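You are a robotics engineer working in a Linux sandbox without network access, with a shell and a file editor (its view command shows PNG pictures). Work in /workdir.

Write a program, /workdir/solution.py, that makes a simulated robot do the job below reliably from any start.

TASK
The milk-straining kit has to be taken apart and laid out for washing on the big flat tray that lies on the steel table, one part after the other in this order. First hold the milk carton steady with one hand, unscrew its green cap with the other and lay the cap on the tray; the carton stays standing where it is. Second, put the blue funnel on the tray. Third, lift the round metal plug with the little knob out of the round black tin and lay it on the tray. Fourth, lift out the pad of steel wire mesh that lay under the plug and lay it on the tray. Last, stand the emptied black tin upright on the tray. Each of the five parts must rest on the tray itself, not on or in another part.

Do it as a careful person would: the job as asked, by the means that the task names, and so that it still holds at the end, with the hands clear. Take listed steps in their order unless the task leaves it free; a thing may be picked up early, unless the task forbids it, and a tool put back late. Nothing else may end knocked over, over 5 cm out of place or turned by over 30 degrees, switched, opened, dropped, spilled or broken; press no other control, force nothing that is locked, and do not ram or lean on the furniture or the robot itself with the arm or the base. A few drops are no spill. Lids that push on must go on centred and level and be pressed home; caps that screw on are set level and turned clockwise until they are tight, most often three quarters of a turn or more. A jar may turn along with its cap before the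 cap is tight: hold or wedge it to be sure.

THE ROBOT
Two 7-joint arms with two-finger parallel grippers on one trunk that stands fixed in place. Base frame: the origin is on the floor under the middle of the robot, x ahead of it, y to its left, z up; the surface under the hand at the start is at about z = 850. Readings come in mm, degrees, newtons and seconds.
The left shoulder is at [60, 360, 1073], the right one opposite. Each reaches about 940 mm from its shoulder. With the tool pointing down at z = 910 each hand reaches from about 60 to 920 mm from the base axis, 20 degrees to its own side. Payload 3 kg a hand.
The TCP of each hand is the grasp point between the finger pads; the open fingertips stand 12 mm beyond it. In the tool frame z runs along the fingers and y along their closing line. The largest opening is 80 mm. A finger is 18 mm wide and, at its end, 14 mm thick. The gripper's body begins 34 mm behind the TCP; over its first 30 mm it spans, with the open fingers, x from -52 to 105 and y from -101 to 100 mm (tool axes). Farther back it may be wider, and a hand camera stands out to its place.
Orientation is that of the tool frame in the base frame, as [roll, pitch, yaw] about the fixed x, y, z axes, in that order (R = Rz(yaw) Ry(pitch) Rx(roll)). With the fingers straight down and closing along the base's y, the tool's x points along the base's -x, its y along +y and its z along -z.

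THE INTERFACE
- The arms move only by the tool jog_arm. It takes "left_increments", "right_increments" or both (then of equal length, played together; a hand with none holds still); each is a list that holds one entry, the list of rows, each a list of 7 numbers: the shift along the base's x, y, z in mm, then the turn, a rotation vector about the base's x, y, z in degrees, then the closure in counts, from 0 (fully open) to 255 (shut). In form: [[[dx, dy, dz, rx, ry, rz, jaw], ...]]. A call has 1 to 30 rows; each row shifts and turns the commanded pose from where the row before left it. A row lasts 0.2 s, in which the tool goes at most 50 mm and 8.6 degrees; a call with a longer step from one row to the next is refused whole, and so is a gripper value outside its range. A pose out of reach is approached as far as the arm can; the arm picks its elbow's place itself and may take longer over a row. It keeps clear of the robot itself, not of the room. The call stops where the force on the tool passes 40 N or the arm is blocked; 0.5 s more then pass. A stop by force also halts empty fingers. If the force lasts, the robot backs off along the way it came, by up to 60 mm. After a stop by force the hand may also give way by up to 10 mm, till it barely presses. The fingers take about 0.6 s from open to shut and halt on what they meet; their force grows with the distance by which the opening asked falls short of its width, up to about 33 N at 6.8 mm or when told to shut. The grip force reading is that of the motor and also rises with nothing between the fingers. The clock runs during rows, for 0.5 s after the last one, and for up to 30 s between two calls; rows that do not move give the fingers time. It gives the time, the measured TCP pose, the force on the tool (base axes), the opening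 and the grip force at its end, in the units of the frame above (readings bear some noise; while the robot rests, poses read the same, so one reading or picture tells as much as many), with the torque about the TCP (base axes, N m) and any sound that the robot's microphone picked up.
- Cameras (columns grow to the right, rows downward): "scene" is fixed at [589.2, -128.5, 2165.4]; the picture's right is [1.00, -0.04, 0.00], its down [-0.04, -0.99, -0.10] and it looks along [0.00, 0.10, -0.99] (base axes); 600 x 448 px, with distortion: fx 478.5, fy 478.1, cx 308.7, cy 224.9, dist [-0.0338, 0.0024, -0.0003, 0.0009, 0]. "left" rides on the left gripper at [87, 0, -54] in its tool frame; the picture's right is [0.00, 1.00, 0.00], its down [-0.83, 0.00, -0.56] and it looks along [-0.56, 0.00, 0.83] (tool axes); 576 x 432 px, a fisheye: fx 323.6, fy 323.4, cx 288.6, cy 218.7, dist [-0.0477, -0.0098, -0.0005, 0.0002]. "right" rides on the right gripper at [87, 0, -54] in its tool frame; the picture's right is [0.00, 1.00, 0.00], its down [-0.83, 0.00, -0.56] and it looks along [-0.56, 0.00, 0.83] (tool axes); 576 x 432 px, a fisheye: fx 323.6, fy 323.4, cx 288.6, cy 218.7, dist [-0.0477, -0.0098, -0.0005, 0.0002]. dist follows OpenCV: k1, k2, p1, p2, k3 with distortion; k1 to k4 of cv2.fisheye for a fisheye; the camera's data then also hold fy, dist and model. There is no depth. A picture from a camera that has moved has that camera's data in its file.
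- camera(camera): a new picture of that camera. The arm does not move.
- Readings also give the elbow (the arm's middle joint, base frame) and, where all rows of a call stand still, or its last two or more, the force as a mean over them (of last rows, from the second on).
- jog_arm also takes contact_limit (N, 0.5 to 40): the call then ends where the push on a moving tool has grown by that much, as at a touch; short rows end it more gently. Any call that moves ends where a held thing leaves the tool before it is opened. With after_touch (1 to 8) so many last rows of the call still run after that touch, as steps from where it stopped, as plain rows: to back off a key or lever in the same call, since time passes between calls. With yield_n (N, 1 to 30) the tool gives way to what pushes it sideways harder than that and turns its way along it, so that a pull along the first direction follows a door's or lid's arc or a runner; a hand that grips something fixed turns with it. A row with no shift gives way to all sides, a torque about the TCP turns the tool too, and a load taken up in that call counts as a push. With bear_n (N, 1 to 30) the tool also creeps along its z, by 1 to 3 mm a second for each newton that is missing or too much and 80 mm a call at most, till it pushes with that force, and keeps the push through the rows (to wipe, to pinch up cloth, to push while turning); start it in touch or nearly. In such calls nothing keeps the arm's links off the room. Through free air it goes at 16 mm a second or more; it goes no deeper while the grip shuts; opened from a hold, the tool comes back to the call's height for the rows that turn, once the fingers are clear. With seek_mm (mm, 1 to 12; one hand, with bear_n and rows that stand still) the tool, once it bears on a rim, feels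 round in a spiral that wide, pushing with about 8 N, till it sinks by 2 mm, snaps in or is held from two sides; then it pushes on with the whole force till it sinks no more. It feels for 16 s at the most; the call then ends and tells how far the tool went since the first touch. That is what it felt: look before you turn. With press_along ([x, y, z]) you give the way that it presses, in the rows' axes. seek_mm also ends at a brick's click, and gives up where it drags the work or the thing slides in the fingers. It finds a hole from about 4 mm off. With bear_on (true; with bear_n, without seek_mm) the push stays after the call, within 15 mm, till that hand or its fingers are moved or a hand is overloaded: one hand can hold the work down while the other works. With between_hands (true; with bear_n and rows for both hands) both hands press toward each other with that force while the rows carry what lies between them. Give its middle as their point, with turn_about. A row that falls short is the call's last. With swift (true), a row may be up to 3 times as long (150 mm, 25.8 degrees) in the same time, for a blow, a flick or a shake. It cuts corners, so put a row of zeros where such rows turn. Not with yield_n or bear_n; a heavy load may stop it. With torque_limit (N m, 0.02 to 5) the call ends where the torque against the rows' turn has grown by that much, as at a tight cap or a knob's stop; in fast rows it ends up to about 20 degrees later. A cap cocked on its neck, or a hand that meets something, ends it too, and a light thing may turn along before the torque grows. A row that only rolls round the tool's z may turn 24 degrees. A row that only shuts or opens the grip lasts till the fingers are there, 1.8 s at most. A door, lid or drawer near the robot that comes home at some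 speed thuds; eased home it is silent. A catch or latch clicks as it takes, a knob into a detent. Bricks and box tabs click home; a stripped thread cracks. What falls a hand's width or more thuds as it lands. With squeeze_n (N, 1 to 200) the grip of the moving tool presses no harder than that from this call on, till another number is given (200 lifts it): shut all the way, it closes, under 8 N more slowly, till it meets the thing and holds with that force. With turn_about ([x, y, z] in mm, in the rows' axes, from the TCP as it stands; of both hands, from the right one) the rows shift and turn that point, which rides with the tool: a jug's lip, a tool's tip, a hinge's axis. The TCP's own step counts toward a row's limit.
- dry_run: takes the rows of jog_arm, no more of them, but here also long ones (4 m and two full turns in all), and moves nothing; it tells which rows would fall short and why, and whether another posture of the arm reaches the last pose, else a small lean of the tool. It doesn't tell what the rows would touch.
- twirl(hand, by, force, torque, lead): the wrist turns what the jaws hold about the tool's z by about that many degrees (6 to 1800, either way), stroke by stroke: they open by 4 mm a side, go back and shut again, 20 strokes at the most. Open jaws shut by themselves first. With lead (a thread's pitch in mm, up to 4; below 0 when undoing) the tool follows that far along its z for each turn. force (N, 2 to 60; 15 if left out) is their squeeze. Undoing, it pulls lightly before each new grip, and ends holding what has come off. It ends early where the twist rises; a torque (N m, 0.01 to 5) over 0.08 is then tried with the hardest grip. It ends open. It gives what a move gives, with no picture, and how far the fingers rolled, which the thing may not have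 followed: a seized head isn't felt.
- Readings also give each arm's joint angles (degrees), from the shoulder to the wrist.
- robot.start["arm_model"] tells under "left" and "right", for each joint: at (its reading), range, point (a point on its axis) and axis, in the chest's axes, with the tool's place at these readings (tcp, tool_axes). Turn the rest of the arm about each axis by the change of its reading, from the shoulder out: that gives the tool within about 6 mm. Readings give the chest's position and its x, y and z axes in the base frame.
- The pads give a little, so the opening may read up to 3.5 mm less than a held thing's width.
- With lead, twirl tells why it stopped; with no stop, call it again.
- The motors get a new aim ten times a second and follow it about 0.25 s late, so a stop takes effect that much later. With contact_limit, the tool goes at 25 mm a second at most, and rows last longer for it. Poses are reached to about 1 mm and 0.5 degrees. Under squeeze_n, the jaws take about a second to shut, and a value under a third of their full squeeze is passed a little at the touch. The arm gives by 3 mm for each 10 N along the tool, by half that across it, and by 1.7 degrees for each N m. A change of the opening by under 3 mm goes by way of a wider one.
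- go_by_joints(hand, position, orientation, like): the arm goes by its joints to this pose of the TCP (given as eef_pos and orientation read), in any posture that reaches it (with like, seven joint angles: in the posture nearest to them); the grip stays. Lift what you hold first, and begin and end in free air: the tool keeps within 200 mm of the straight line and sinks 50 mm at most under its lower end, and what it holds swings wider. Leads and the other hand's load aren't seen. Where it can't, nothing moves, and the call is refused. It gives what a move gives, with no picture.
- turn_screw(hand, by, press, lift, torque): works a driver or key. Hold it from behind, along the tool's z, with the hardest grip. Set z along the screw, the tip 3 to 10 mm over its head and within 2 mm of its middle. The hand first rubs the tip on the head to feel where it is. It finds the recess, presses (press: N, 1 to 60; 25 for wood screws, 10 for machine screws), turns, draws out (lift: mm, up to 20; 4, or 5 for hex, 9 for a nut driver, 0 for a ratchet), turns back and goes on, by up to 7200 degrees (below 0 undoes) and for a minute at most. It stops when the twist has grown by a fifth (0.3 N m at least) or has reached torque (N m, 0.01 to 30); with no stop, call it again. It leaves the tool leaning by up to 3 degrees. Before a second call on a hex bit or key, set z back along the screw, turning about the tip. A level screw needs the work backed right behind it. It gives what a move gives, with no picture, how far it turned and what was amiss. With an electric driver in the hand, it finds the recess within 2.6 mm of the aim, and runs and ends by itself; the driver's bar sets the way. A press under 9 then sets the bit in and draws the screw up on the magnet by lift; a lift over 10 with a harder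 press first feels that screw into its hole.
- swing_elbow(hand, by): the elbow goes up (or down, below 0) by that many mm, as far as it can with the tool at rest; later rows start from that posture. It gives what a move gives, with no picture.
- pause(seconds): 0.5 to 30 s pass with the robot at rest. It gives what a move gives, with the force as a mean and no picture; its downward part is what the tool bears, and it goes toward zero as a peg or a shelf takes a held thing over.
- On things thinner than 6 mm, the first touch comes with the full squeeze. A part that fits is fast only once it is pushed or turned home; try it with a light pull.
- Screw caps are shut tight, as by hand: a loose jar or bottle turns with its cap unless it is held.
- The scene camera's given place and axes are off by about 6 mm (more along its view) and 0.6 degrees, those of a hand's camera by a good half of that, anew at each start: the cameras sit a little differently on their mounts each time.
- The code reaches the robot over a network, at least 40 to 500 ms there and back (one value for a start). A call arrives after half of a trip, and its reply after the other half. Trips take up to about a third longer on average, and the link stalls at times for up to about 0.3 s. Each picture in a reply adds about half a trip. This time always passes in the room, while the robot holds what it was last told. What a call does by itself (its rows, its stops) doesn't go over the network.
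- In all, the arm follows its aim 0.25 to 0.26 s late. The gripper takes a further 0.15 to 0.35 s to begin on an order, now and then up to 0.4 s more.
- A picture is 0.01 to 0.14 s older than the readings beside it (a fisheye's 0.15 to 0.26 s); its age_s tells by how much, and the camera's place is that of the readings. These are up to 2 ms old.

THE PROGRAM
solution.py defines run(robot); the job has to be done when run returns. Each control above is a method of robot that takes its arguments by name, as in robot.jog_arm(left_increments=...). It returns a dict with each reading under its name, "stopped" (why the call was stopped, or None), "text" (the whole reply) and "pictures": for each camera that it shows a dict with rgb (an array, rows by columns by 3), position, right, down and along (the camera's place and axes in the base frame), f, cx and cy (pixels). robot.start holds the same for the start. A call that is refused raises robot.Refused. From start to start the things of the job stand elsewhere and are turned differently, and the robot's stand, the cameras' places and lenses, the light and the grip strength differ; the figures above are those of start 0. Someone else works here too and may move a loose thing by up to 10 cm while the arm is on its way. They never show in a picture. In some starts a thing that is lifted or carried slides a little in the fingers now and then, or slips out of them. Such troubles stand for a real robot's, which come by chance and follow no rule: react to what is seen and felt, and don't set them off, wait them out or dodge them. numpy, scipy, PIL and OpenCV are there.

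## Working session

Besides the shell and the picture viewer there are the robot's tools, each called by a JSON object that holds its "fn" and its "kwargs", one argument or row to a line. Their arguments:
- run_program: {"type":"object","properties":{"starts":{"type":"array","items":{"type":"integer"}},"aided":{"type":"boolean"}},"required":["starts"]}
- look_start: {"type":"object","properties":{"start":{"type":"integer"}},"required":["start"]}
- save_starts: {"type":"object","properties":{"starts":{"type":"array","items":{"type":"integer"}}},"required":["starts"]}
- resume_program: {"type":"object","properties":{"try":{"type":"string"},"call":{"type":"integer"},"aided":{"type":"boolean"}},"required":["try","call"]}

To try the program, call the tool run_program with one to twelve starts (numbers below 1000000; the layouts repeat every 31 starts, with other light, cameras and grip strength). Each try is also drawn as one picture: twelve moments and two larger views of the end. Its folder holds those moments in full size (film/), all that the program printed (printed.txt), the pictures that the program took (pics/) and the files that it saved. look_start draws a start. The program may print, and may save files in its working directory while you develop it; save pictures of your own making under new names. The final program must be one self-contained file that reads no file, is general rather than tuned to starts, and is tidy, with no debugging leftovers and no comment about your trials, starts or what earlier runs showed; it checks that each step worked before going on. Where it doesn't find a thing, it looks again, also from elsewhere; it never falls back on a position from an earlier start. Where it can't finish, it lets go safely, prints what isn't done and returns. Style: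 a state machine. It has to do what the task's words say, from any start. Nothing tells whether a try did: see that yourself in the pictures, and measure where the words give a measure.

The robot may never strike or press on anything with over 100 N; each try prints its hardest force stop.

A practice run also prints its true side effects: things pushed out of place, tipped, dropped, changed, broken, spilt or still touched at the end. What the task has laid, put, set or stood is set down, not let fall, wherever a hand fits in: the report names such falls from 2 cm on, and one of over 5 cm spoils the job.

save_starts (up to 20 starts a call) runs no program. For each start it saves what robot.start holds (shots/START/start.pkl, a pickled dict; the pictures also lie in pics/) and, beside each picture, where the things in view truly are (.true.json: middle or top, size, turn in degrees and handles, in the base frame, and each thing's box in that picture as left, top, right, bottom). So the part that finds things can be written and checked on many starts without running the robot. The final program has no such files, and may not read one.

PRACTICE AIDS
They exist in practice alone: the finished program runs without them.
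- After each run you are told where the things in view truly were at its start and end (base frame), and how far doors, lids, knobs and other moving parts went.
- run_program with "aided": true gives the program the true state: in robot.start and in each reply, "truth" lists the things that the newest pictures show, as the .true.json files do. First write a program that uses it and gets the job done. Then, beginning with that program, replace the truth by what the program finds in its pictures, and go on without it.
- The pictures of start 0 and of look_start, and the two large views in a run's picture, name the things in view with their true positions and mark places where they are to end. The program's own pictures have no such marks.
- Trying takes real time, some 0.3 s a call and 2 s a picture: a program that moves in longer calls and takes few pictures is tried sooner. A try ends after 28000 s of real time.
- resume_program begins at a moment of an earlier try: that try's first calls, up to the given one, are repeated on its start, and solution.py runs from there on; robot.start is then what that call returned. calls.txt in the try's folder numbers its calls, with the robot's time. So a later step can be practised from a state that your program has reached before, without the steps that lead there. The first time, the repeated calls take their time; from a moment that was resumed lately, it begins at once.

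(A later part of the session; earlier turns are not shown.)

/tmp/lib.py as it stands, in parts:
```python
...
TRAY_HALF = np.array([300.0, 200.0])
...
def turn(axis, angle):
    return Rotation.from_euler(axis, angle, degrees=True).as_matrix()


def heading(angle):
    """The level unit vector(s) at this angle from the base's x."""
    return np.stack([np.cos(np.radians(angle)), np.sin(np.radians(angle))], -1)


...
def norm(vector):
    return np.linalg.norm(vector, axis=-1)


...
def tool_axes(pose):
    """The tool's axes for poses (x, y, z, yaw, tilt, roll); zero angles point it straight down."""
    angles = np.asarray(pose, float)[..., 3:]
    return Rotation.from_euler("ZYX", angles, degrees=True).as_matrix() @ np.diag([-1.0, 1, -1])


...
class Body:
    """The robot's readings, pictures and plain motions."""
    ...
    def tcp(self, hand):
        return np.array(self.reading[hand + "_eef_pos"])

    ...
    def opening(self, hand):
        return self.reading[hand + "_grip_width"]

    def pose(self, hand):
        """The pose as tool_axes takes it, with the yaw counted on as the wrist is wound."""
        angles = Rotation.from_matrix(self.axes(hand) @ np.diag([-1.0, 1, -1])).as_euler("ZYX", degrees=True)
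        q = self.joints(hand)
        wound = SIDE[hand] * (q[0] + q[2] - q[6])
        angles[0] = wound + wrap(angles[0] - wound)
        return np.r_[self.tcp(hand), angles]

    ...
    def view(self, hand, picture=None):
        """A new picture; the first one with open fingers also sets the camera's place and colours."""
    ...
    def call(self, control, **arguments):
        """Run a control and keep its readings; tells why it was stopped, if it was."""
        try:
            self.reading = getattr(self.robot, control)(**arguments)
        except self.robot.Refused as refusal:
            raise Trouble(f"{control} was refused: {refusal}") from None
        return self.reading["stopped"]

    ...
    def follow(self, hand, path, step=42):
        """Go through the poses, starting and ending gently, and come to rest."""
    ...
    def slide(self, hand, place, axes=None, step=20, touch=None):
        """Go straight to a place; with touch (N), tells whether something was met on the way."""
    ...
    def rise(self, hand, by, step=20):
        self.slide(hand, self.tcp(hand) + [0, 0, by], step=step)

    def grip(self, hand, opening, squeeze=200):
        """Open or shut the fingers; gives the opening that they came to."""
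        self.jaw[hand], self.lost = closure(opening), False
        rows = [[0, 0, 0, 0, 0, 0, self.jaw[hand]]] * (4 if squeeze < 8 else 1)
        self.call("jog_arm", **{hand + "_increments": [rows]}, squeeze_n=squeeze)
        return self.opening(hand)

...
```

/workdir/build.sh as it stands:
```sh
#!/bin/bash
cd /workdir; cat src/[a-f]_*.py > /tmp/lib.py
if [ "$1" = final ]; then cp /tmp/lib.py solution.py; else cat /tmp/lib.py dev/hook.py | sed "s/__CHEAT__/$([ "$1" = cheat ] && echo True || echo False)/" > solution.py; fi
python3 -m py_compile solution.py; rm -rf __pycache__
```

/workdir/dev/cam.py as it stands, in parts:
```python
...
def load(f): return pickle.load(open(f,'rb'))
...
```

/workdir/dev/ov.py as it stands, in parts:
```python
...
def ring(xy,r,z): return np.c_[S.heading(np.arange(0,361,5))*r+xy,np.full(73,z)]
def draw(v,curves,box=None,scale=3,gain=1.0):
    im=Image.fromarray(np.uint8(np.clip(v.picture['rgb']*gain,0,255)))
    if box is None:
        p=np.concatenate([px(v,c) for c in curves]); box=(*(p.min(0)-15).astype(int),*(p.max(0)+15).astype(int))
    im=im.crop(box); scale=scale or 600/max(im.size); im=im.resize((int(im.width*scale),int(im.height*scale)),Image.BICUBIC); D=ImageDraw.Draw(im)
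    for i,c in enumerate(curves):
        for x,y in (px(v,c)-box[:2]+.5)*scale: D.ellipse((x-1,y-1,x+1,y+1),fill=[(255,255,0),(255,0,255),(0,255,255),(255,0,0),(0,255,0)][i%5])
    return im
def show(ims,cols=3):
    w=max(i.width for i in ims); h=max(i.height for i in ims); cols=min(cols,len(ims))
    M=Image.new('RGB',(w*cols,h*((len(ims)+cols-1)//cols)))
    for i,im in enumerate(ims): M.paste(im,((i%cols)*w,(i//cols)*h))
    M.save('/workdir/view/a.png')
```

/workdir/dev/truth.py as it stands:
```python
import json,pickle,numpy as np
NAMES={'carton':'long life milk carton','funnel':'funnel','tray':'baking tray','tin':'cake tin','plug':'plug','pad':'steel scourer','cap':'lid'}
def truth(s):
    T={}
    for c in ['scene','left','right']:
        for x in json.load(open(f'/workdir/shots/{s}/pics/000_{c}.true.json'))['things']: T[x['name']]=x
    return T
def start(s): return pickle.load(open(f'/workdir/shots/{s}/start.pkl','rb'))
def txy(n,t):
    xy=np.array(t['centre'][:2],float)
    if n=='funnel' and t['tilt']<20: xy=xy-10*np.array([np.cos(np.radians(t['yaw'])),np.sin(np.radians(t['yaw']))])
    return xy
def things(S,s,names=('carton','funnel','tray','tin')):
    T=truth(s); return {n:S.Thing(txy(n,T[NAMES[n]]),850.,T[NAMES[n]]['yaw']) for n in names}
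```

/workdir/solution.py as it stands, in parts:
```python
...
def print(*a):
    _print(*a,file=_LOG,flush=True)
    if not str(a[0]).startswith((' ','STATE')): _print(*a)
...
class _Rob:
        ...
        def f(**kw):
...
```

```bash
cd /workdir && grep -n -m3 -A4 "STATE grasp pad" runs/011_start8/log.txt | head -6 | cut -c1-120; sed -n '78,84p' runs/011_start8/calls.txt | cut -c1-100
cat > dev/exp.sh <<'E'
#!/bin/bash
# usage: exp.sh start file.py  -> solution.py = lib + experiment (with the start's arm model embedded)
cd /workdir; ./build.sh; python3 - "$1" "$2" <<'P'
import sys,pickle
st=pickle.load(open(f'/workdir/shots/{sys.argv[1]}/start.pkl','rb'))
M={k:st[k] for k in ('arm_model','chest axes','chest position')}
open('/workdir/solution.py','w').write(open('/tmp/lib.py').read()+f'\n_M={M!r}\n'+open(sys.argv[2]).read())
P
python3 -m py_compile solution.py; rm -rf __pycache__
E
chmod +x dev/exp.sh; cat > dev/e_pad.py <<'E'
np.set_printoptions(precision=1,suppress=True,linewidth=170)
def run(robot):
    robot.start.update(_M); b=Body(robot); h='left'; log=open('log.txt','w')
    def tr(n):
        return next(t for t in b.reading['truth'] if t['name']==n)
    def P(*a): print(*a,file=log,flush=True)
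    def pad(): return np.array(tr('steel scourer')['centre'])
    def tin(): return np.array(tr('cake tin')['centre'])[:2]
    b.call('camera',camera=h) if 0 else robot.camera(camera=h)
    b.grip(h,80); yaw0=b.pose(h)[3]
    def trial(label,dyaw,dx,roll,off,z,mode,touch=4):
        yaw=yaw0+dyaw
        g=tin()+np.sign(roll)*off*heading(yaw+90)
        want=g-dx*heading(yaw)
        if norm(pad()[:2]-want)>2.5:
            p=pad()[:2]; b.follow(h,[[*p,935,yaw,0,0]]); b.slide(h,np.r_[p,892],step=10); b.grip(h,60); b.slide(h,np.r_[want,892],step=6); b.grip(h,80)
        else:
            b.follow(h,[[*g,935,yaw,0,0]]); b.slide(h,np.r_[g,893],step=10)
        t0=tin(); pose=np.r_[g,z,yaw,0,roll]
        b.slide(h,np.r_[g,893])
        b.slide(h,pose[:3],tool_axes(pose),step=1.5,touch=touch)
        z1=b.tcp(h)[2]; F=b.reading[h+'_contact_force']; d=(pad()[:2]-b.tcp(h)[:2])@turn('z',yaw)[:2,:2]
        w=[b.grip(h,0,mode) if mode<20 else b.grip(h,mode)]; f=[b.reading[h+'_grip_force']]; rel=[]
        try:
            for dz in (45,0,0):
                if dz: b.rise(h,dz,step=10)
                else: b.call('pause',seconds=1.5)
                w.append(b.opening(h)); f.append(b.reading[h+'_grip_force']); rel.append((round(b.tcp(h)[2]-pad()[2],1),tr('steel scourer')['tilt']))
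            ok=pad()[2]>890
            b.rise(h,-44,step=10)
        except Trouble: ok=False; w.append(b.opening(h))
        P(label,'OK  ' if ok else 'LOST',f'z {z1:.1f} Fz {F[2]}','d',d,'tin',tin()-t0,'w',w,'f',f,'rel',rel)
        b.grip(h,80); b.slide(h,np.r_[b.tcp(h)[:2],935])
    for dyaw,dx in ((0,0),(25,2),(50,-3)):
        trial('A3 ',dyaw,dx,0,0,881,3)
        trial('A7 ',dyaw,dx,0,0,881,7)
        trial('A15',dyaw,dx,0,0,881,15)
        trial('B61',dyaw,dx,0,0,881,61)
    for dyaw,dx in ((0,0),(25,2)):
        trial('C5 ',dyaw,dx,5,14,880,3)
        trial('D10',dyaw,dx,10,20,876,3)
        trial('E10',dyaw,dx,10,20,876,62)
E
dev/exp.sh 8 dev/e_pad.py
```

```text
128:STATE grasp pad cpu 8
129-  81 t=206.2 jog5 l [420.8 201.2 953.9] F [-0.2 -1.1  0.6] w 79.9 0.0 q [ 18 -16   6 155   3  41 -47]  
130-  82 t=210.3 jog17 l [420.8 201.5 890.8] F [ 0.   0.1 -0.4] w 79.9 0.1 q [ 17  -6   7 157   1  28 -46]  
131-  83 t=213.7 jog4 l [420.8 201.6 890.4] F [ 0.2  0.1 -1.1] w 62.2 0.1 q [ 17  -6   7 157   1  28 -46]  
132-   TRUTH moved pad [421.0, 201.0, 871.0] -> [412.0, 197.0, 871.0] yaw -88.0 tilt 0
--
78 200.7 s camera
79 203.7 s jog_arm
80 203.9 s camera
81 206.2 s jog_arm
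82 210.3 s jog_arm
83 213.7 s jog_arm
84 215.3 s jog_arm
```

{"fn": "resume_program", "kwargs": {
  "try": "011_start8",
  "call": 81,
  "aided": true
}}

```text
start 8: the program crashed; ended at 373 s after 91 calls; force stops 0; side effects: steel scourer is still touched; picture: runs/012_start8/film.png
truly, at the start (base frame, mm): long life milk carton middle [411.0, -18.0, 951.0], turned -88.0 degrees; funnel middle [434.0, -196.0, 912.0], turned -150.0 degrees; baking tray middle [861.0, -47.0, 860.0], turned -177.0 degrees; plug middle [420.0, 200.0, 902.0], turned -90.0 degrees; steel scourer middle [420.0, 200.0, 871.0], turned -90.0 degrees; cake tin middle [420.0, 200.0, 887.0], turned -90.0 degrees; lid middle [411.0, -18.0, 1051.0], turned -88.0 degrees; pastry brush middle [670.0, 350.0, 855.0], turned -78.0 degrees
truly, at the end (base frame, mm): long life milk carton middle [411.0, -18.0, 951.0], turned -88.0 degrees; funnel middle [667.0, -156.0, 916.0], turned -156.0 degrees; baking tray middle [861.0, -47.0, 860.0], turned -177.0 degrees; plug middle [773.0, 71.0, 867.0], turned -118.0 degrees; steel scourer middle [422.0, 202.0, 872.0], turned -90.0 degrees; cake tin middle [421.0, 200.0, 887.0], turned -90.0 degrees; pastry brush middle [670.0, 350.0, 855.0], turned -78.0 degrees; lid middle [729.0, -16.0, 859.0], turned -86.0 degrees; deep steel basin middle [502.0, -540.0, 889.0], turned -90.0 degrees
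Traceback (most recent call last):
  File "solution.py", line 1451, in run
    trial('A3 ',dyaw,dx,0,0,881,3)
    ~~~~~^^^^^^^^^^^^^^^^^^^^^^^^^
  File "solution.py", line 1432, in trial
    p=pad()[:2]; b.follow(h,[[*p,935,yaw,0,0]]); b.slide(h,np.r_[p,892],step=10); b.grip(h,60); b.slide(h,np.r_[want,892],step=6); b.grip(h,80)
                                                                                                ~~~~~~~^^^^^^^^^^^^^^^^^^^^^^^^^^
  File "solution.py", line 923, in slide
    return self.jog(hand, self.tcp(hand) + share * (place - self.tcp(hand)), frames, **limits)
           ~~~~~~~~^^^^^^^^^^^^^^^^^^^^^^^^^^^^^^^^^^^^^^^^^^^^^^^^^^^^^^^^^^^^^^^^^^^^^^^^^^^
  File "solution.py", line 896, in jog
    raise Trouble(f"the part slipped from the {hand} hand")
<run_path>.Trouble: the part slipped from the left hand
```

```bash
cd /workdir; d=$(ls -d runs/* | tail -1); echo $d; cat $d/log.txt | sed 's/np.float64//g' | cut -c1-220
```

```text
runs/012_start8
A3  OK   z 883.4 Fz -0.4 d [-0.4  0.8] tin [0. 0.] w [65.2, 65.2, 65.2, 65.2] f [2.0, 1.4, 1.4, 1.8] rel [((11.9), 0), ((11.9), 0), ((11.9), 0)]
A7  OK   z 883.1 Fz 0.4 d [0.4 0.2] tin [0. 0.] w [64.1, 56.5, 55.0, 55.0] f [3.3, 4.2, 4.6, 4.3] rel [((11.2), 0), ((11.5), 0), ((11.5), 0)]
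A15 LOST z 883.2 Fz -0.1 d [-0.9 -0.2] tin [1. 0.] w [52.5, 29.7] f [8.7] rel []
B61 OK   z 883.5 Fz -0.6 d [-0.2  0.1] tin [0. 0.] w [61.7, 61.8, 61.6, 61.8] f [2.0, 2.3, 1.5, 1.8] rel [((11.7), 0), ((11.7), 0), ((11.7), 0)]
A3  LOST z 884.2 Fz 0.2 d [-0.4  0.3] tin [0. 0.] w [66.1, 51.8] f [1.6] rel []
A7  OK   z 883.7 Fz 0.6 d [ 0.5 -1.2] tin [0. 0.] w [62.7, 57.3, 55.5, 55.1] f [2.4, 6.1, 5.6, 4.0] rel [((12.4), 0), ((12.2), 0), ((12.2), 1)]
A15 OK   z 883.8 Fz 0.2 d [-1.8 -0.9] tin [0. 0.] w [64.7, 50.0, 44.2, 44.2] f [6.8, 11.0, 12.4, 12.6] rel [((11.5), 1), ((11.9), 1), ((11.9), 1)]
B61 OK   z 884.3 Fz 0.4 d [-2.1 -1.1] tin [0. 0.] w [62.3, 61.7, 61.7, 61.7] f [4.7, 2.0, 2.5, 1.3] rel [((12.1), 1), ((12.1), 1), ((12.1), 1)]
```

```bash
cd /workdir && cat > dev/e_pad.py <<'E'
np.set_printoptions(precision=1,suppress=True,linewidth=170)
def run(robot):
    robot.start.update(_M); b=Body(robot); h='left'; log=open('log.txt','w')
    def tr(n): return next(t for t in b.reading['truth'] if t['name']==n)
    def P(*a): print(*a,file=log,flush=True)
    def pad(): return np.array(tr('steel scourer')['centre'])
    def tin(): return np.array(tr('cake tin')['centre'])[:2]
    robot.camera(camera=h); b.grip(h,80); yaw0=b.pose(h)[3]; al=[]
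    def go(p,step=10,**k):
        for _ in range(4):
            try: return b.slide(h,np.array(p,float),step=step,**k)
            except Trouble: al.append((round(float(b.tcp(h)[2])),b.opening(h),b.reading[h+'_grip_force'],float(pad()[2])))
    def trial(dyaw,dx,z,op,move=None):
        yaw=yaw0+dyaw; al.clear()
        p=pad()[:2]+dx*heading(yaw) if z>886 else tin()
        b.follow(h,[[*p,930,yaw,0,0]]); go([*p,895]); go([*p,z],step=2,touch=4)
        z1=b.tcp(h)[2]; d=(pad()[:2]-b.tcp(h)[:2])@turn('z',yaw)[:2,:2]; off=norm(pad()[:2]-tin())
        w=[b.grip(h,op)]; f=[b.reading[h+'_grip_force']]; rel=[]
        here=b.tcp(h)
        for q in ([0,0,50],[25,0,50],[0,0,50]):
            go(here+q,step=25); w.append(b.opening(h)); f.append(b.reading[h+'_grip_force']); rel.append(round(float(b.tcp(h)[2]-pad()[2]),1))
        ok=pad()[2]>890
        if ok and dyaw==0: import pickle; v=b.view(h); pickle.dump(dict(pic=v.picture,error=None,gains=1,opening=b.opening(h),hiding=v.hiding,truth={}),open(f'v_{z}_{op}.pkl','wb'))
        go(np.r_[tin()+(move or [0,0]),here[2]+(50 if 0 else 10)]); go(np.r_[tin()+(move or [0,0]),max(here[2],891)])
        P('yaw',dyaw,'op',op,'OK  ' if ok else 'LOST',f'z {z1:.1f} off {off:.0f}','d',d,'w',w,'f',f,'rel',rel,'alarms',al)
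        b.grip(h,80); go(np.r_[b.tcp(h)[:2],930])
    for z in (892,889,881):
        for dyaw,dx in ((0,0),(45,3)):
            for op in (58,54,48):
                trial(dyaw,dx,z,op)
E
dev/exp.sh 8 dev/e_pad.py
```

```text
(no output)
```

{"fn": "resume_program", "kwargs": {
  "try": "011_start8",
  "call": 81,
  "aided": true
}}

```text
start 8: the program ran to its end; ended at 527 s after 211 calls; force stops 0; side effects: none; picture: runs/013_start8/film.png
truly, at the start (base frame, mm): long life milk carton middle [411.0, -18.0, 951.0], turned -88.0 degrees; funnel middle [434.0, -196.0, 912.0], turned -150.0 degrees; baking tray middle [861.0, -47.0, 860.0], turned -177.0 degrees; plug middle [420.0, 200.0, 902.0], turned -90.0 degrees; steel scourer middle [420.0, 200.0, 871.0], turned -90.0 degrees; cake tin middle [420.0, 200.0, 887.0], turned -90.0 degrees; lid middle [411.0, -18.0, 1051.0], turned -88.0 degrees; pastry brush middle [670.0, 350.0, 855.0], turned -78.0 degrees
truly, at the end (base frame, mm): long life milk carton middle [411.0, -18.0, 951.0], turned -88.0 degrees; funnel middle [667.0, -156.0, 916.0], turned -156.0 degrees; baking tray middle [861.0, -47.0, 860.0], turned -177.0 degrees; plug middle [773.0, 71.0, 867.0], turned -118.0 degrees; steel scourer middle [421.0, 200.0, 871.0], turned -84.0 degrees; cake tin middle [421.0, 200.0, 887.0], turned -90.0 degrees; pastry brush middle [670.0, 350.0, 855.0], turned -78.0 degrees; lid middle [729.0, -16.0, 859.0], turned -86.0 degrees; deep steel basin middle [502.0, -540.0, 889.0], turned -90.0 degrees
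```

```bash
cd /workdir; d=$(ls -d runs/* | tail -1); echo $d; cat $d/log.txt | sed 's/np.float64//g' | cut -c1-230
```

```text
runs/013_start8
yaw 0 op 58 OK   z 892.6 off 1 d [-0.   0.2] w [59.0, 58.4, 58.4, 58.4] f [4.3, 1.3, 1.7, 1.7] rel [19.6, 20.0, 19.7] alarms []
yaw 0 op 54 OK   z 891.7 off 1 d [-0.2 -0.6] w [55.7, 54.8, 54.8, 54.8] f [5.2, 2.1, 2.2, 2.5] rel [20.3, 21.1, 20.6] alarms []
yaw 0 op 48 OK   z 891.3 off 1 d [-0.6  0.2] w [49.7, 49.0, 49.0, 49.0] f [6.7, 4.7, 4.4, 4.4] rel [20.5, 20.2, 20.5] alarms []
yaw 45 op 58 OK   z 891.5 off 1 d [-2.9 -0.1] w [57.9, 57.9, 57.9, 57.9] f [2.1, 2.7, 2.3, 2.2] rel [19.5, 18.8, 19.2] alarms []
yaw 45 op 54 OK   z 892.3 off 3 d [-2.9 -0.4] w [55.6, 54.6, 54.5, 54.5] f [5.4, 2.9, 3.2, 2.9] rel [19.7, 19.5, 18.9] alarms []
yaw 45 op 48 LOST z 891.7 off 4 d [-3.5 -0.4] w [49.3, 47.6, 47.6, 47.6] f [4.7, 0.0, 0.2, 0.1] rel [72.1, 71.0, 72.2] alarms [(906, 47.6, 0.0, 871.0)]
yaw 0 op 58 OK   z 889.1 off 2 d [-0.  -0.1] w [58.7, 58.2, 58.2, 58.2] f [3.1, 1.9, 2.0, 2.0] rel [16.6, 17.3, 17.1] alarms []
yaw 0 op 54 OK   z 888.8 off 0 d [0.3 0.3] w [55.0, 54.8, 54.8, 54.8] f [3.5, 3.2, 3.1, 3.2] rel [15.7, 16.7, 16.0] alarms []
yaw 0 op 48 OK   z 889.1 off 0 d [-0.4 -0.6] w [49.9, 49.0, 49.0, 49.0] f [6.5, 5.8, 5.8, 5.5] rel [17.7, 17.6, 17.5] alarms []
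yaw 45 op 58 OK   z 888.6 off 1 d [-3.3  0.1] w [59.4, 58.8, 58.8, 58.8] f [5.4, 3.3, 2.1, 2.8] rel [15.6, 16.0, 16.2] alarms []
yaw 45 op 54 OK   z 889.4 off 4 d [-3.1  0.3] w [55.9, 55.1, 55.1, 55.1] f [7.1, 3.7, 3.9, 4.5] rel [16.4, 15.7, 16.2] alarms []
yaw 45 op 48 LOST z 889.2 off 2 d [-3.   0.1] w [52.4, 47.5, 47.5, 47.5] f [12.5, 0.0, 0.1, 0.0] rel [67.9, 67.2, 68.5] alarms [(919, 47.5, 0.1, 871.0)]
yaw 0 op 58 OK   z 883.7 off 5 d [-4.7 -0.1] w [59.1, 58.7, 58.7, 58.7] f [3.5, 2.7, 2.5, 3.7] rel [11.5, 11.5, 11.5] alarms []
yaw 0 op 54 OK   z 883.4 off 4 d [-4.4 -0.1] w [55.4, 55.0, 55.0, 55.0] f [4.5, 5.1, 4.5, 4.5] rel [11.5, 11.3, 11.3] alarms []
yaw 0 op 48 LOST z 883.5 off 4 d [-4.1 -0.8] w [51.1, 47.2, 47.2, 47.2] f [10.8, 0.0, 0.1, 0.1] rel [62.3, 62.4, 62.2] alarms [(919, 47.2, 0.0, 871.0)]
yaw 45 op 58 OK   z 884.0 off 2 d [-0.3  2.6] w [59.3, 59.0, 59.0, 59.0] f [3.9, 3.4, 3.4, 3.5] rel [12.6, 12.1, 12.1] alarms []
yaw 45 op 54 OK   z 883.7 off 0 d [-0.2  0. ] w [57.2, 54.7, 54.8, 54.7] f [11.4, 5.5, 5.4, 5.0] rel [11.9, 11.4, 11.0] alarms []
yaw 45 op 48 OK   z 883.6 off 1 d [-0.2 -0.5] w [51.2, 49.5, 49.5, 49.5] f [12.5, 8.5, 8.0, 8.1] rel [11.9, 12.5, 12.0] alarms []
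```

```bash
cd /workdir && cat > /tmp/t.py <<'E'
import sys,glob; sys.path[:0]=['/workdir/dev']
from ov import *
from lib import *
ims=[]
fs=sorted(glob.glob('runs/011_start4/v*pick_plug.pkl'))
for f in fs[-2:]:
    d=load(f); v=d['view']; T=d['truth']; print(T['plug'],T['pad']); xy=np.array(T['tin']['centre'][:2])
    ims.append(draw(v,[ring(xy,103,925)[::6]],scale=0))
def rect(t,half,z):
    c=np.array([(1,1),(1,-1),(-1,-1),(-1,1),(1,1)])*half; p=np.concatenate([np.linspace(a,b,12) for a,b in zip(c,c[1:])])
    return np.c_[p@turn('z',t['yaw'])[:2,:2].T+t['centre'][:2],np.full(len(p),z)]
for f in [sorted(glob.glob('runs/011_start5/v*place_funnel.pkl'))[0],sorted(glob.glob('runs/011_start1/v*place_plug.pkl'))[0]]:
    d=load(f); v=d['view']; T=d['truth']
    ims.append(draw(v,[rect(T['tray'],TRAY_HALF,870),rect(T['tray'],TRAY_HALF-10,852)],scale=0))
show(ims,2)
E
python3 /tmp/t.py; grep -A14 -m1 "part slipped" runs/011_start4/log.txt | grep -E "fit|see" ; grep -m3 -B2 "plug has moved" runs/011_start4/log.txt | grep fit
```

```text
{'name': 'plug', 'centre': [417.0, 194.0, 871.0], 'size': [68.0, 68.0, 27.0], 'yaw': -133.0, 'tilt': 140, 'foot_top_z': [830.0, 912.0], 'handles': [[411.0, 196.0, 864.0]]} {'name': 'steel scourer', 'centre': [365.0, 202.0, 871.0], 'size': [74.0, 74.0, 35.0], 'yaw': -85.0, 'tilt': 0, 'foot_top_z': [854.0, 889.0]}
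{'name': 'plug', 'centre': [417.0, 194.0, 871.0], 'size': [68.0, 68.0, 27.0], 'yaw': -133.0, 'tilt': 140, 'foot_top_z': [830.0, 912.0], 'handles': [[411.0, 196.0, 864.0]]} {'name': 'steel scourer', 'centre': [365.0, 202.0, 871.0], 'size': [74.0, 74.0, 35.0], 'yaw': -85.0, 'tilt': 0, 'foot_top_z': [854.0, 889.0]}
       fit tin 0.74 seen 0.82 z 850 err [6.3 0.5]
     see tin 0.74 seen 0.82 [376.3 200.5] z 850 yaw 0.0  err [6.3 0.5] 
       fit plug 0.25 seen 1.00 z 850 err [166.9  18. ]
       fit plug 0.25 seen 1.00 z 854 err [166.9  17.1]
     see plug 0.25 seen 1.00 [583.9 211.1] z 854 yaw 0.0  err [166.9  17.1] 
       fit plug 0.32 seen 1.00 z 850 err [-148.9 -248.4]
       fit plug 0.29 seen 1.00 z 850 err [ -76.6 -279.6]
       fit plug 0.17 seen 0.97 z 850 err [ 168.  -255.8]
       fit plug 0.25 seen 1.00 z 854 err [-49.3 -53.8]
       fit plug 0.30 seen 1.00 z 854 err [-3.5 60.4]
       fit plug 0.25 seen 1.00 z 854 err [-49.2 -54.6]
```

View /workdir/view/a.png

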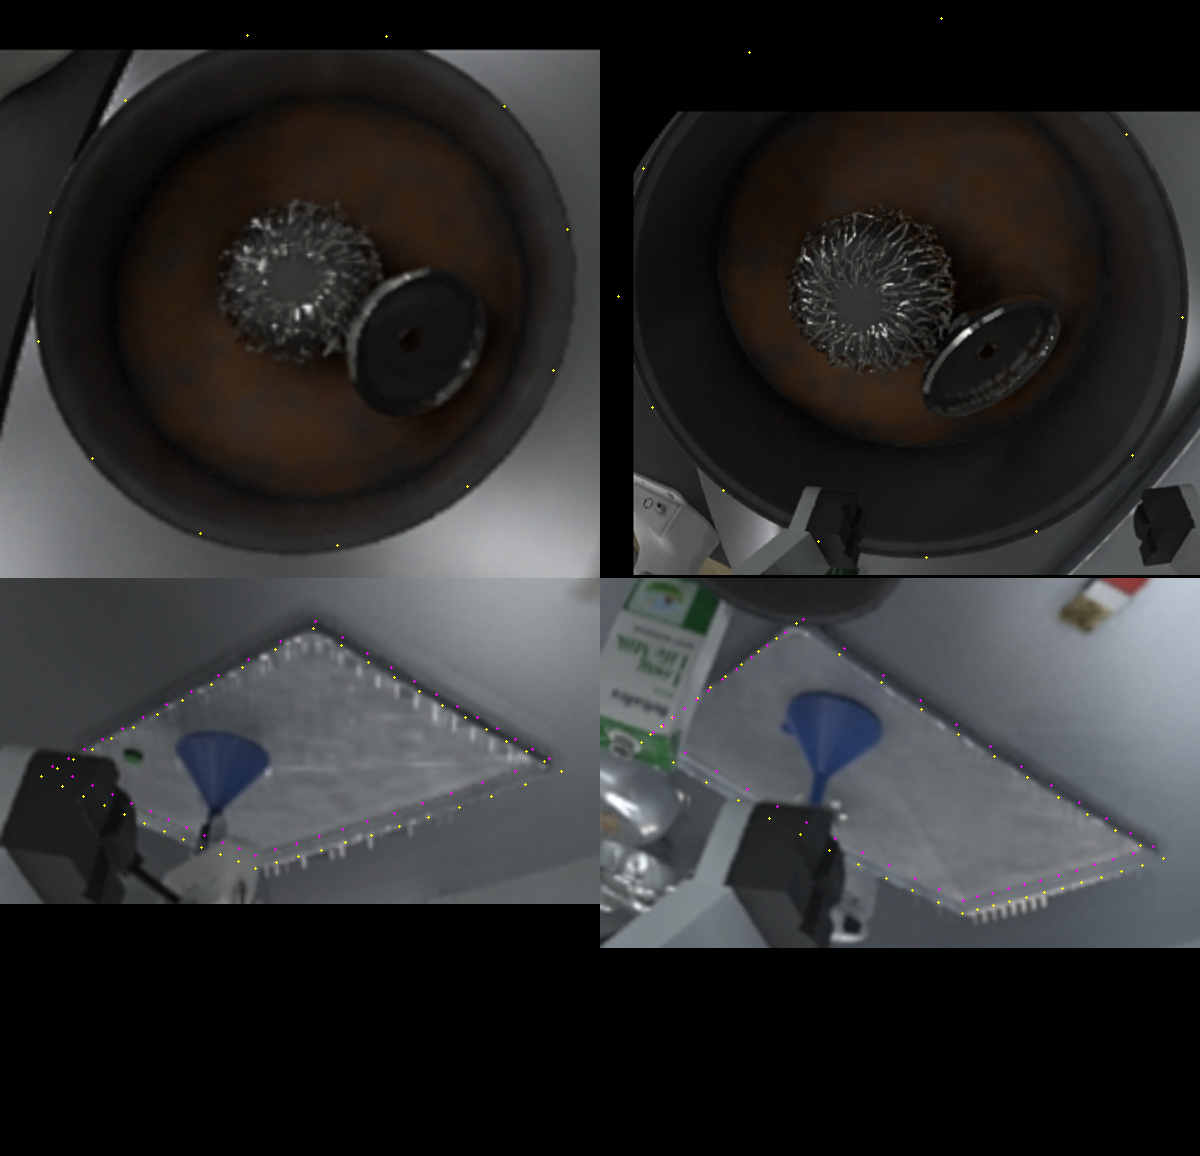

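```bash
cd /workdir; cat build.sh; wc -l src/*.py; cat src/a_head.py src/b_arm.py
```

```text
#!/bin/bash
cd /workdir; cat src/[a-f]_*.py > /tmp/lib.py
if [ "$1" = final ]; then cp /tmp/lib.py solution.py; else cat /tmp/lib.py dev/hook.py | sed "s/__CHEAT__/$([ "$1" = cheat ] && echo True || echo False)/" > solution.py; fi
python3 -m py_compile solution.py; rm -rf __pycache__
   86 src/a_head.py
  148 src/b_arm.py
  287 src/c_see.py
  306 src/d_plan.py
  136 src/e_body.py
  451 src/f_job.py
 1414 total
"""Take the milk-straining kit apart and lay it out on the baking tray.

Lengths are in mm, angles in degrees, places in the base frame.  The file holds, in this order:
the sizes of the things, the model of the arms, the picture work, the planning, the motions,
and the state machine that does the job.
"""
from collections import Counter, namedtuple
from dataclasses import dataclass

import cv2
import numpy as np
from scipy import ndimage
from scipy.spatial.transform import Rotation

HANDS = ("left", "right")
OTHER = {"left": "right", "right": "left"}
SIDE = {"left": -1, "right": 1}

TABLE = 850.0
FLOOR = TABLE + 4            # the inside of the tray, and of the tin
CLUTTER = TABLE + 82         # other kitchenware on the table is taken to be this high
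TRAY_HALF = np.array([300.0, 200.0])
TRAY_TOP = TABLE + 20
CARTON_HALF = np.array([45.0, 30.5])
CARTON_SHOULDER = TABLE + 188
COLLAR = TABLE + 194         # the white ring under the cap
CAP_TOP = TABLE + 206
TIN_WALL = 100.0             # radius of the middle of the tin's wall

# Outlines of the round parts as they stand: (radius, height over the foot).
PROFILE = {
    "cap": [(13.3, 0), (13, 8), (11.5, 11)],
    "funnel": [(57.5, 0), (57.5, 8), (8.5, 70), (6, 125)],
    "plug": [(34, 1), (33, 4), (5, 10), (9, 21), (5, 27)],
    "pad": [(22, 2), (35, 11), (36, 18), (34, 25), (20, 33)],
    "tin": [(97, 0), (103, 75)],
}
PARTS = tuple(PROFILE)


class Trouble(Exception):
    """A step did not work."""


@dataclass
class Thing:
    """Where a thing is: the middle of its foot, the height it rests on, and its turn."""
    xy: np.ndarray
    z: float = TABLE
    yaw: float = 0.0
    lying: bool = False


def turn(axis, angle):
    return Rotation.from_euler(axis, angle, degrees=True).as_matrix()


def heading(angle):
    """The level unit vector(s) at this angle from the base's x."""
    return np.stack([np.cos(np.radians(angle)), np.sin(np.radians(angle))], -1)


def bearing(vector):
    vector = np.asarray(vector)
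    return np.degrees(np.arctan2(vector[..., 1], vector[..., 0]))


def wrap(angle, period=360):
    return (angle + period / 2) % period - period / 2


def norm(vector):
    return np.linalg.norm(vector, axis=-1)


def local(xy, thing):
    """Level places in a thing's own axes."""
    return (np.asarray(xy) - thing.xy) @ turn("z", thing.yaw)[:2, :2]


def tool_axes(pose):
    """The tool's axes for poses (x, y, z, yaw, tilt, roll); zero angles point it straight down."""
    angles = np.asarray(pose, float)[..., 3:]
    return Rotation.from_euler("ZYX", angles, degrees=True).as_matrix() @ np.diag([-1.0, 1, -1])


# ---------------------------------------------------------------------------- the arms

CAMERA_AT = np.array([87.0, 0, -54])
CAMERA_AXES = np.array([[0, 1, 0], [-0.827, 0, -0.562], [-0.562, 0, 0.827]])

# The hand as balls (x, y, z, radius) in the tool's axes: fingers, body, block, camera, flange.
HAND_BALLS = np.array(
    [(0, s * y, z, r) for s in (-1, 1) for y, z, r in ((7, 2, 10), (47, 2, 10), (53, -20, 13))]
    + [(0, y, z, 25) for y in np.linspace(-79, 79, 7) for z in (-57, -90)]
    + [(-38, 0, -55, 18), (-38, 0, -72, 18), (92, 0, -66, 21), (55, 0, -84, 12)]
    + [(0, s * 65, -133, 25) for s in (-1, 1)]
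    + [(0, 0, z, 46) for z in (-140, -180, -220)])
FINGERS = 6                  # so many of these balls are the fingers'


def hand_balls(tcp, axes, balls=HAND_BALLS):
    """Balls that ride on the tool, placed for each of the poses."""
    centres = np.einsum("nij,kj->nki", axes, balls[:, :3]) + tcp[:, None]
    return np.concatenate([centres, np.broadcast_to(balls[:, 3:], centres.shape[:2] + (1,))], -1)


class Arm:
    """Kinematics and bulk of one arm; every method takes many postures at once."""

    def __init__(self, start, hand):
        model = start["arm_model"][hand]
        chest, origin = np.array(start["chest axes"]).T, np.array(start["chest position"])
        self.side = SIDE[hand]
        self.at = np.array(model["at"])
        self.low, self.high = np.array(model["range"]).T
        self.points = np.array(model["point"]) @ chest.T + origin
        self.axes = np.array(model["axis"]) @ chest.T
        self.axes /= norm(self.axes)[:, None]
        self.tcp = chest @ model["tcp"] + origin
        self.tool = Rotation.from_matrix(chest @ np.array(model["tool_axes"]).T).as_matrix()
        self.shoulder = self.points[0, :2]

    def forward(self, q):
        """The tool's place and axes, and a point and the direction of each joint."""
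        q = np.atleast_2d(q)
        rot, shift = np.tile(np.eye(3), (len(q), 1, 1)), np.zeros((len(q), 3))
        points, axes = [], []
        for i in range(7):
            point, axis = rot @ self.points[i] + shift, rot @ self.axes[i]
            step = Rotation.from_rotvec(axis * np.radians(q[:, i:i + 1] - self.at[i])).as_matrix()
            rot, shift = step @ rot, np.einsum("nij,nj->ni", step, shift - point) + point
            points.append(point)
            axes.append(axis)
        return rot @ self.tcp + shift, rot @ self.tool, np.stack(points, 1), np.stack(axes, 1)

    def inverse(self, tcp, axes, seed, rounds=24):
        """Postures near the seeds, and how far each keeps off the joints' ends (-99: no solution)."""
        q = np.clip(np.atleast_2d(seed), self.low + 1, self.high - 1)
        for i in range(rounds + 1):
            at, rot, points, joints = self.forward(q)
            twist = Rotation.from_matrix(axes @ rot.transpose(0, 2, 1)).as_rotvec()
            error = np.concatenate([(tcp - at) / 300, twist], 1)
            if i == rounds:
                break
            jac_t = np.concatenate([np.cross(joints, at[:, None] - points) / 300, joints], 2)
            jac = jac_t.transpose(0, 2, 1)
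            solve = jac_t @ np.linalg.inv(jac @ jac_t + 2e-3 * np.eye(6))
            ease = np.clip(self.low + 20 - q, 0, 20) - np.clip(q - self.high + 20, 0, 20)
            ease *= 0.004 * (i < rounds - 6)
            step = np.einsum("nij,nj->ni", solve, error - np.einsum("nij,nj->ni", jac, ease)) + ease
            step *= np.minimum(1, 0.4 / (np.abs(step).max(1, keepdims=True) + 1e-9))
            q = np.clip(q + np.degrees(step), self.low + 1, self.high - 1)
        slack = np.minimum(q - self.low, self.high - q).min(1)
        return q, np.where(norm(error) < 0.006, slack, -99)

    def upright(self, poses):
        """The elbow-up postures for poses with the fingers more or less down, as inverse gives."""
        poses = np.atleast_2d(poses)
        out = poses[:, :2] - self.shoulder
        seed = np.zeros((len(poses), 7))
        seed[:, 0] = self.side * bearing(out)
        seed[:, 1] = np.interp(norm(out), [300, 800], [-30, 50])
        seed[:, 3] = np.interp(norm(out), [300, 800], [160, 50])
        seed[:, 5] = 180 - seed[:, 1] - seed[:, 3]
        seed[:, 6] = seed[:, 0] - self.side * poses[:, 3]
        q, slack = self.inverse(poses[:, :3], tool_axes(poses), seed)
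        twisted = np.minimum(seed[:, 6] - self.low[6], self.high[6] - seed[:, 6])
        return q, np.where(np.abs(q[:, 2]) < 35, np.minimum(slack, twisted), -99)

    def links(self, q):
        """Balls round the arm from the shoulder to the wrist."""
        _, _, points, axes = self.forward(q)
        shoulder, upper, elbow, wrist = (points[:, i] for i in (0, 2, 3, 4))
        along = axes[:, 4] * np.sign(np.sum(axes[:, 4] * (wrist - elbow), 1))[:, None]
        bulge = self.side * axes[:, 5]
        balls = [(shoulder + (upper - shoulder) * t, 68) for t in (0, 0.3, 0.6, 0.85)]
        balls += [(elbow + axes[:, 3] * d, 64) for d in (-50, 50)]
        balls += [(wrist - along * d + bulge * b, r) for d, b, r in (
            (330, 0, 64), (265, 0, 62), (205, 15, 60), (150, 60, 45), (100, 78, 42), (50, 85, 45),
            (0, 80, 54), (0, 0, 58))]
        balls.append((wrist + (points[:, 6] - wrist) * 0.3, 52))
        return np.stack([np.c_[c, np.full(len(c), r)] for c, r in balls], 1)

    def bulk(self, q):
        """Balls round the arm and its hand."""
        tcp, axes, _, _ = self.forward(q)
        return np.concatenate([self.links(q), hand_balls(tcp, axes)], 1)


# ---------------------------------------------------------------------------- clearance

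def blocks(things):
    """The things as upright blocks with round corners: x, y, yaw, half sizes, radius, top."""
    rows = []
    for name, thing in things.items():
        if name == "tray":
            rows.append([*thing.xy, thing.yaw, *TRAY_HALF, 0, TRAY_TOP])
        elif name == "carton":
            rows.append([*thing.xy, thing.yaw, *CARTON_HALF, 0, CAP_TOP - 12])
            rows.append([*thing.xy, 0, 0, 0, 15, CAP_TOP])
        elif name == "funnel" and thing.lying:
            rows.append([*thing.xy, thing.yaw, 25, 0, 62, thing.z + 110])
        elif name == "funnel":
            rows += [[*thing.xy, 0, 0, 0, r, thing.z + top]
                     for r, top in ((78, 5), (58, 20), (44, 40), (28, 62), (10, 125))]
        else:
            radius, top = np.max(PROFILE[name], 0)
            rows.append([*thing.xy, 0, 0, 0, radius, thing.z + top])
    return np.array(rows).reshape(-1, 7)


def level_gap(balls, solids):
    """The level distance from each ball's centre to each block (below 0 over it)."""
    dx, dy = balls[..., 0, None] - solids[:, 0], balls[..., 1, None] - solids[:, 1]
    cos, sin = heading(solids[:, 2]).T
    u, v = np.abs(dx * cos + dy * sin) - solids[:, 3], np.abs(dy * cos - dx * sin) - solids[:, 4]
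    return (np.hypot(np.maximum(u, 0), np.maximum(v, 0)) + np.minimum(np.maximum(u, v), 0)
            - solids[:, 5])


def gap(balls, solids):
    """For each set of balls, the least free distance to the blocks."""
    side, up = level_gap(balls, solids), balls[..., 2, None] - solids[:, 6]
    free = np.hypot(np.maximum(side, 0), np.maximum(up, 0)) + np.minimum(np.maximum(side, up), 0)
    return (free - balls[..., 3, None]).min((-1, -2), initial=999)


def apart(balls, others):
    """For each set of balls, the least free distance to one other set."""
    free = norm(balls[..., None, :3] - others[:, :3]) - balls[..., 3, None] - others[:, 3]
    return free.min((-1, -2))
```

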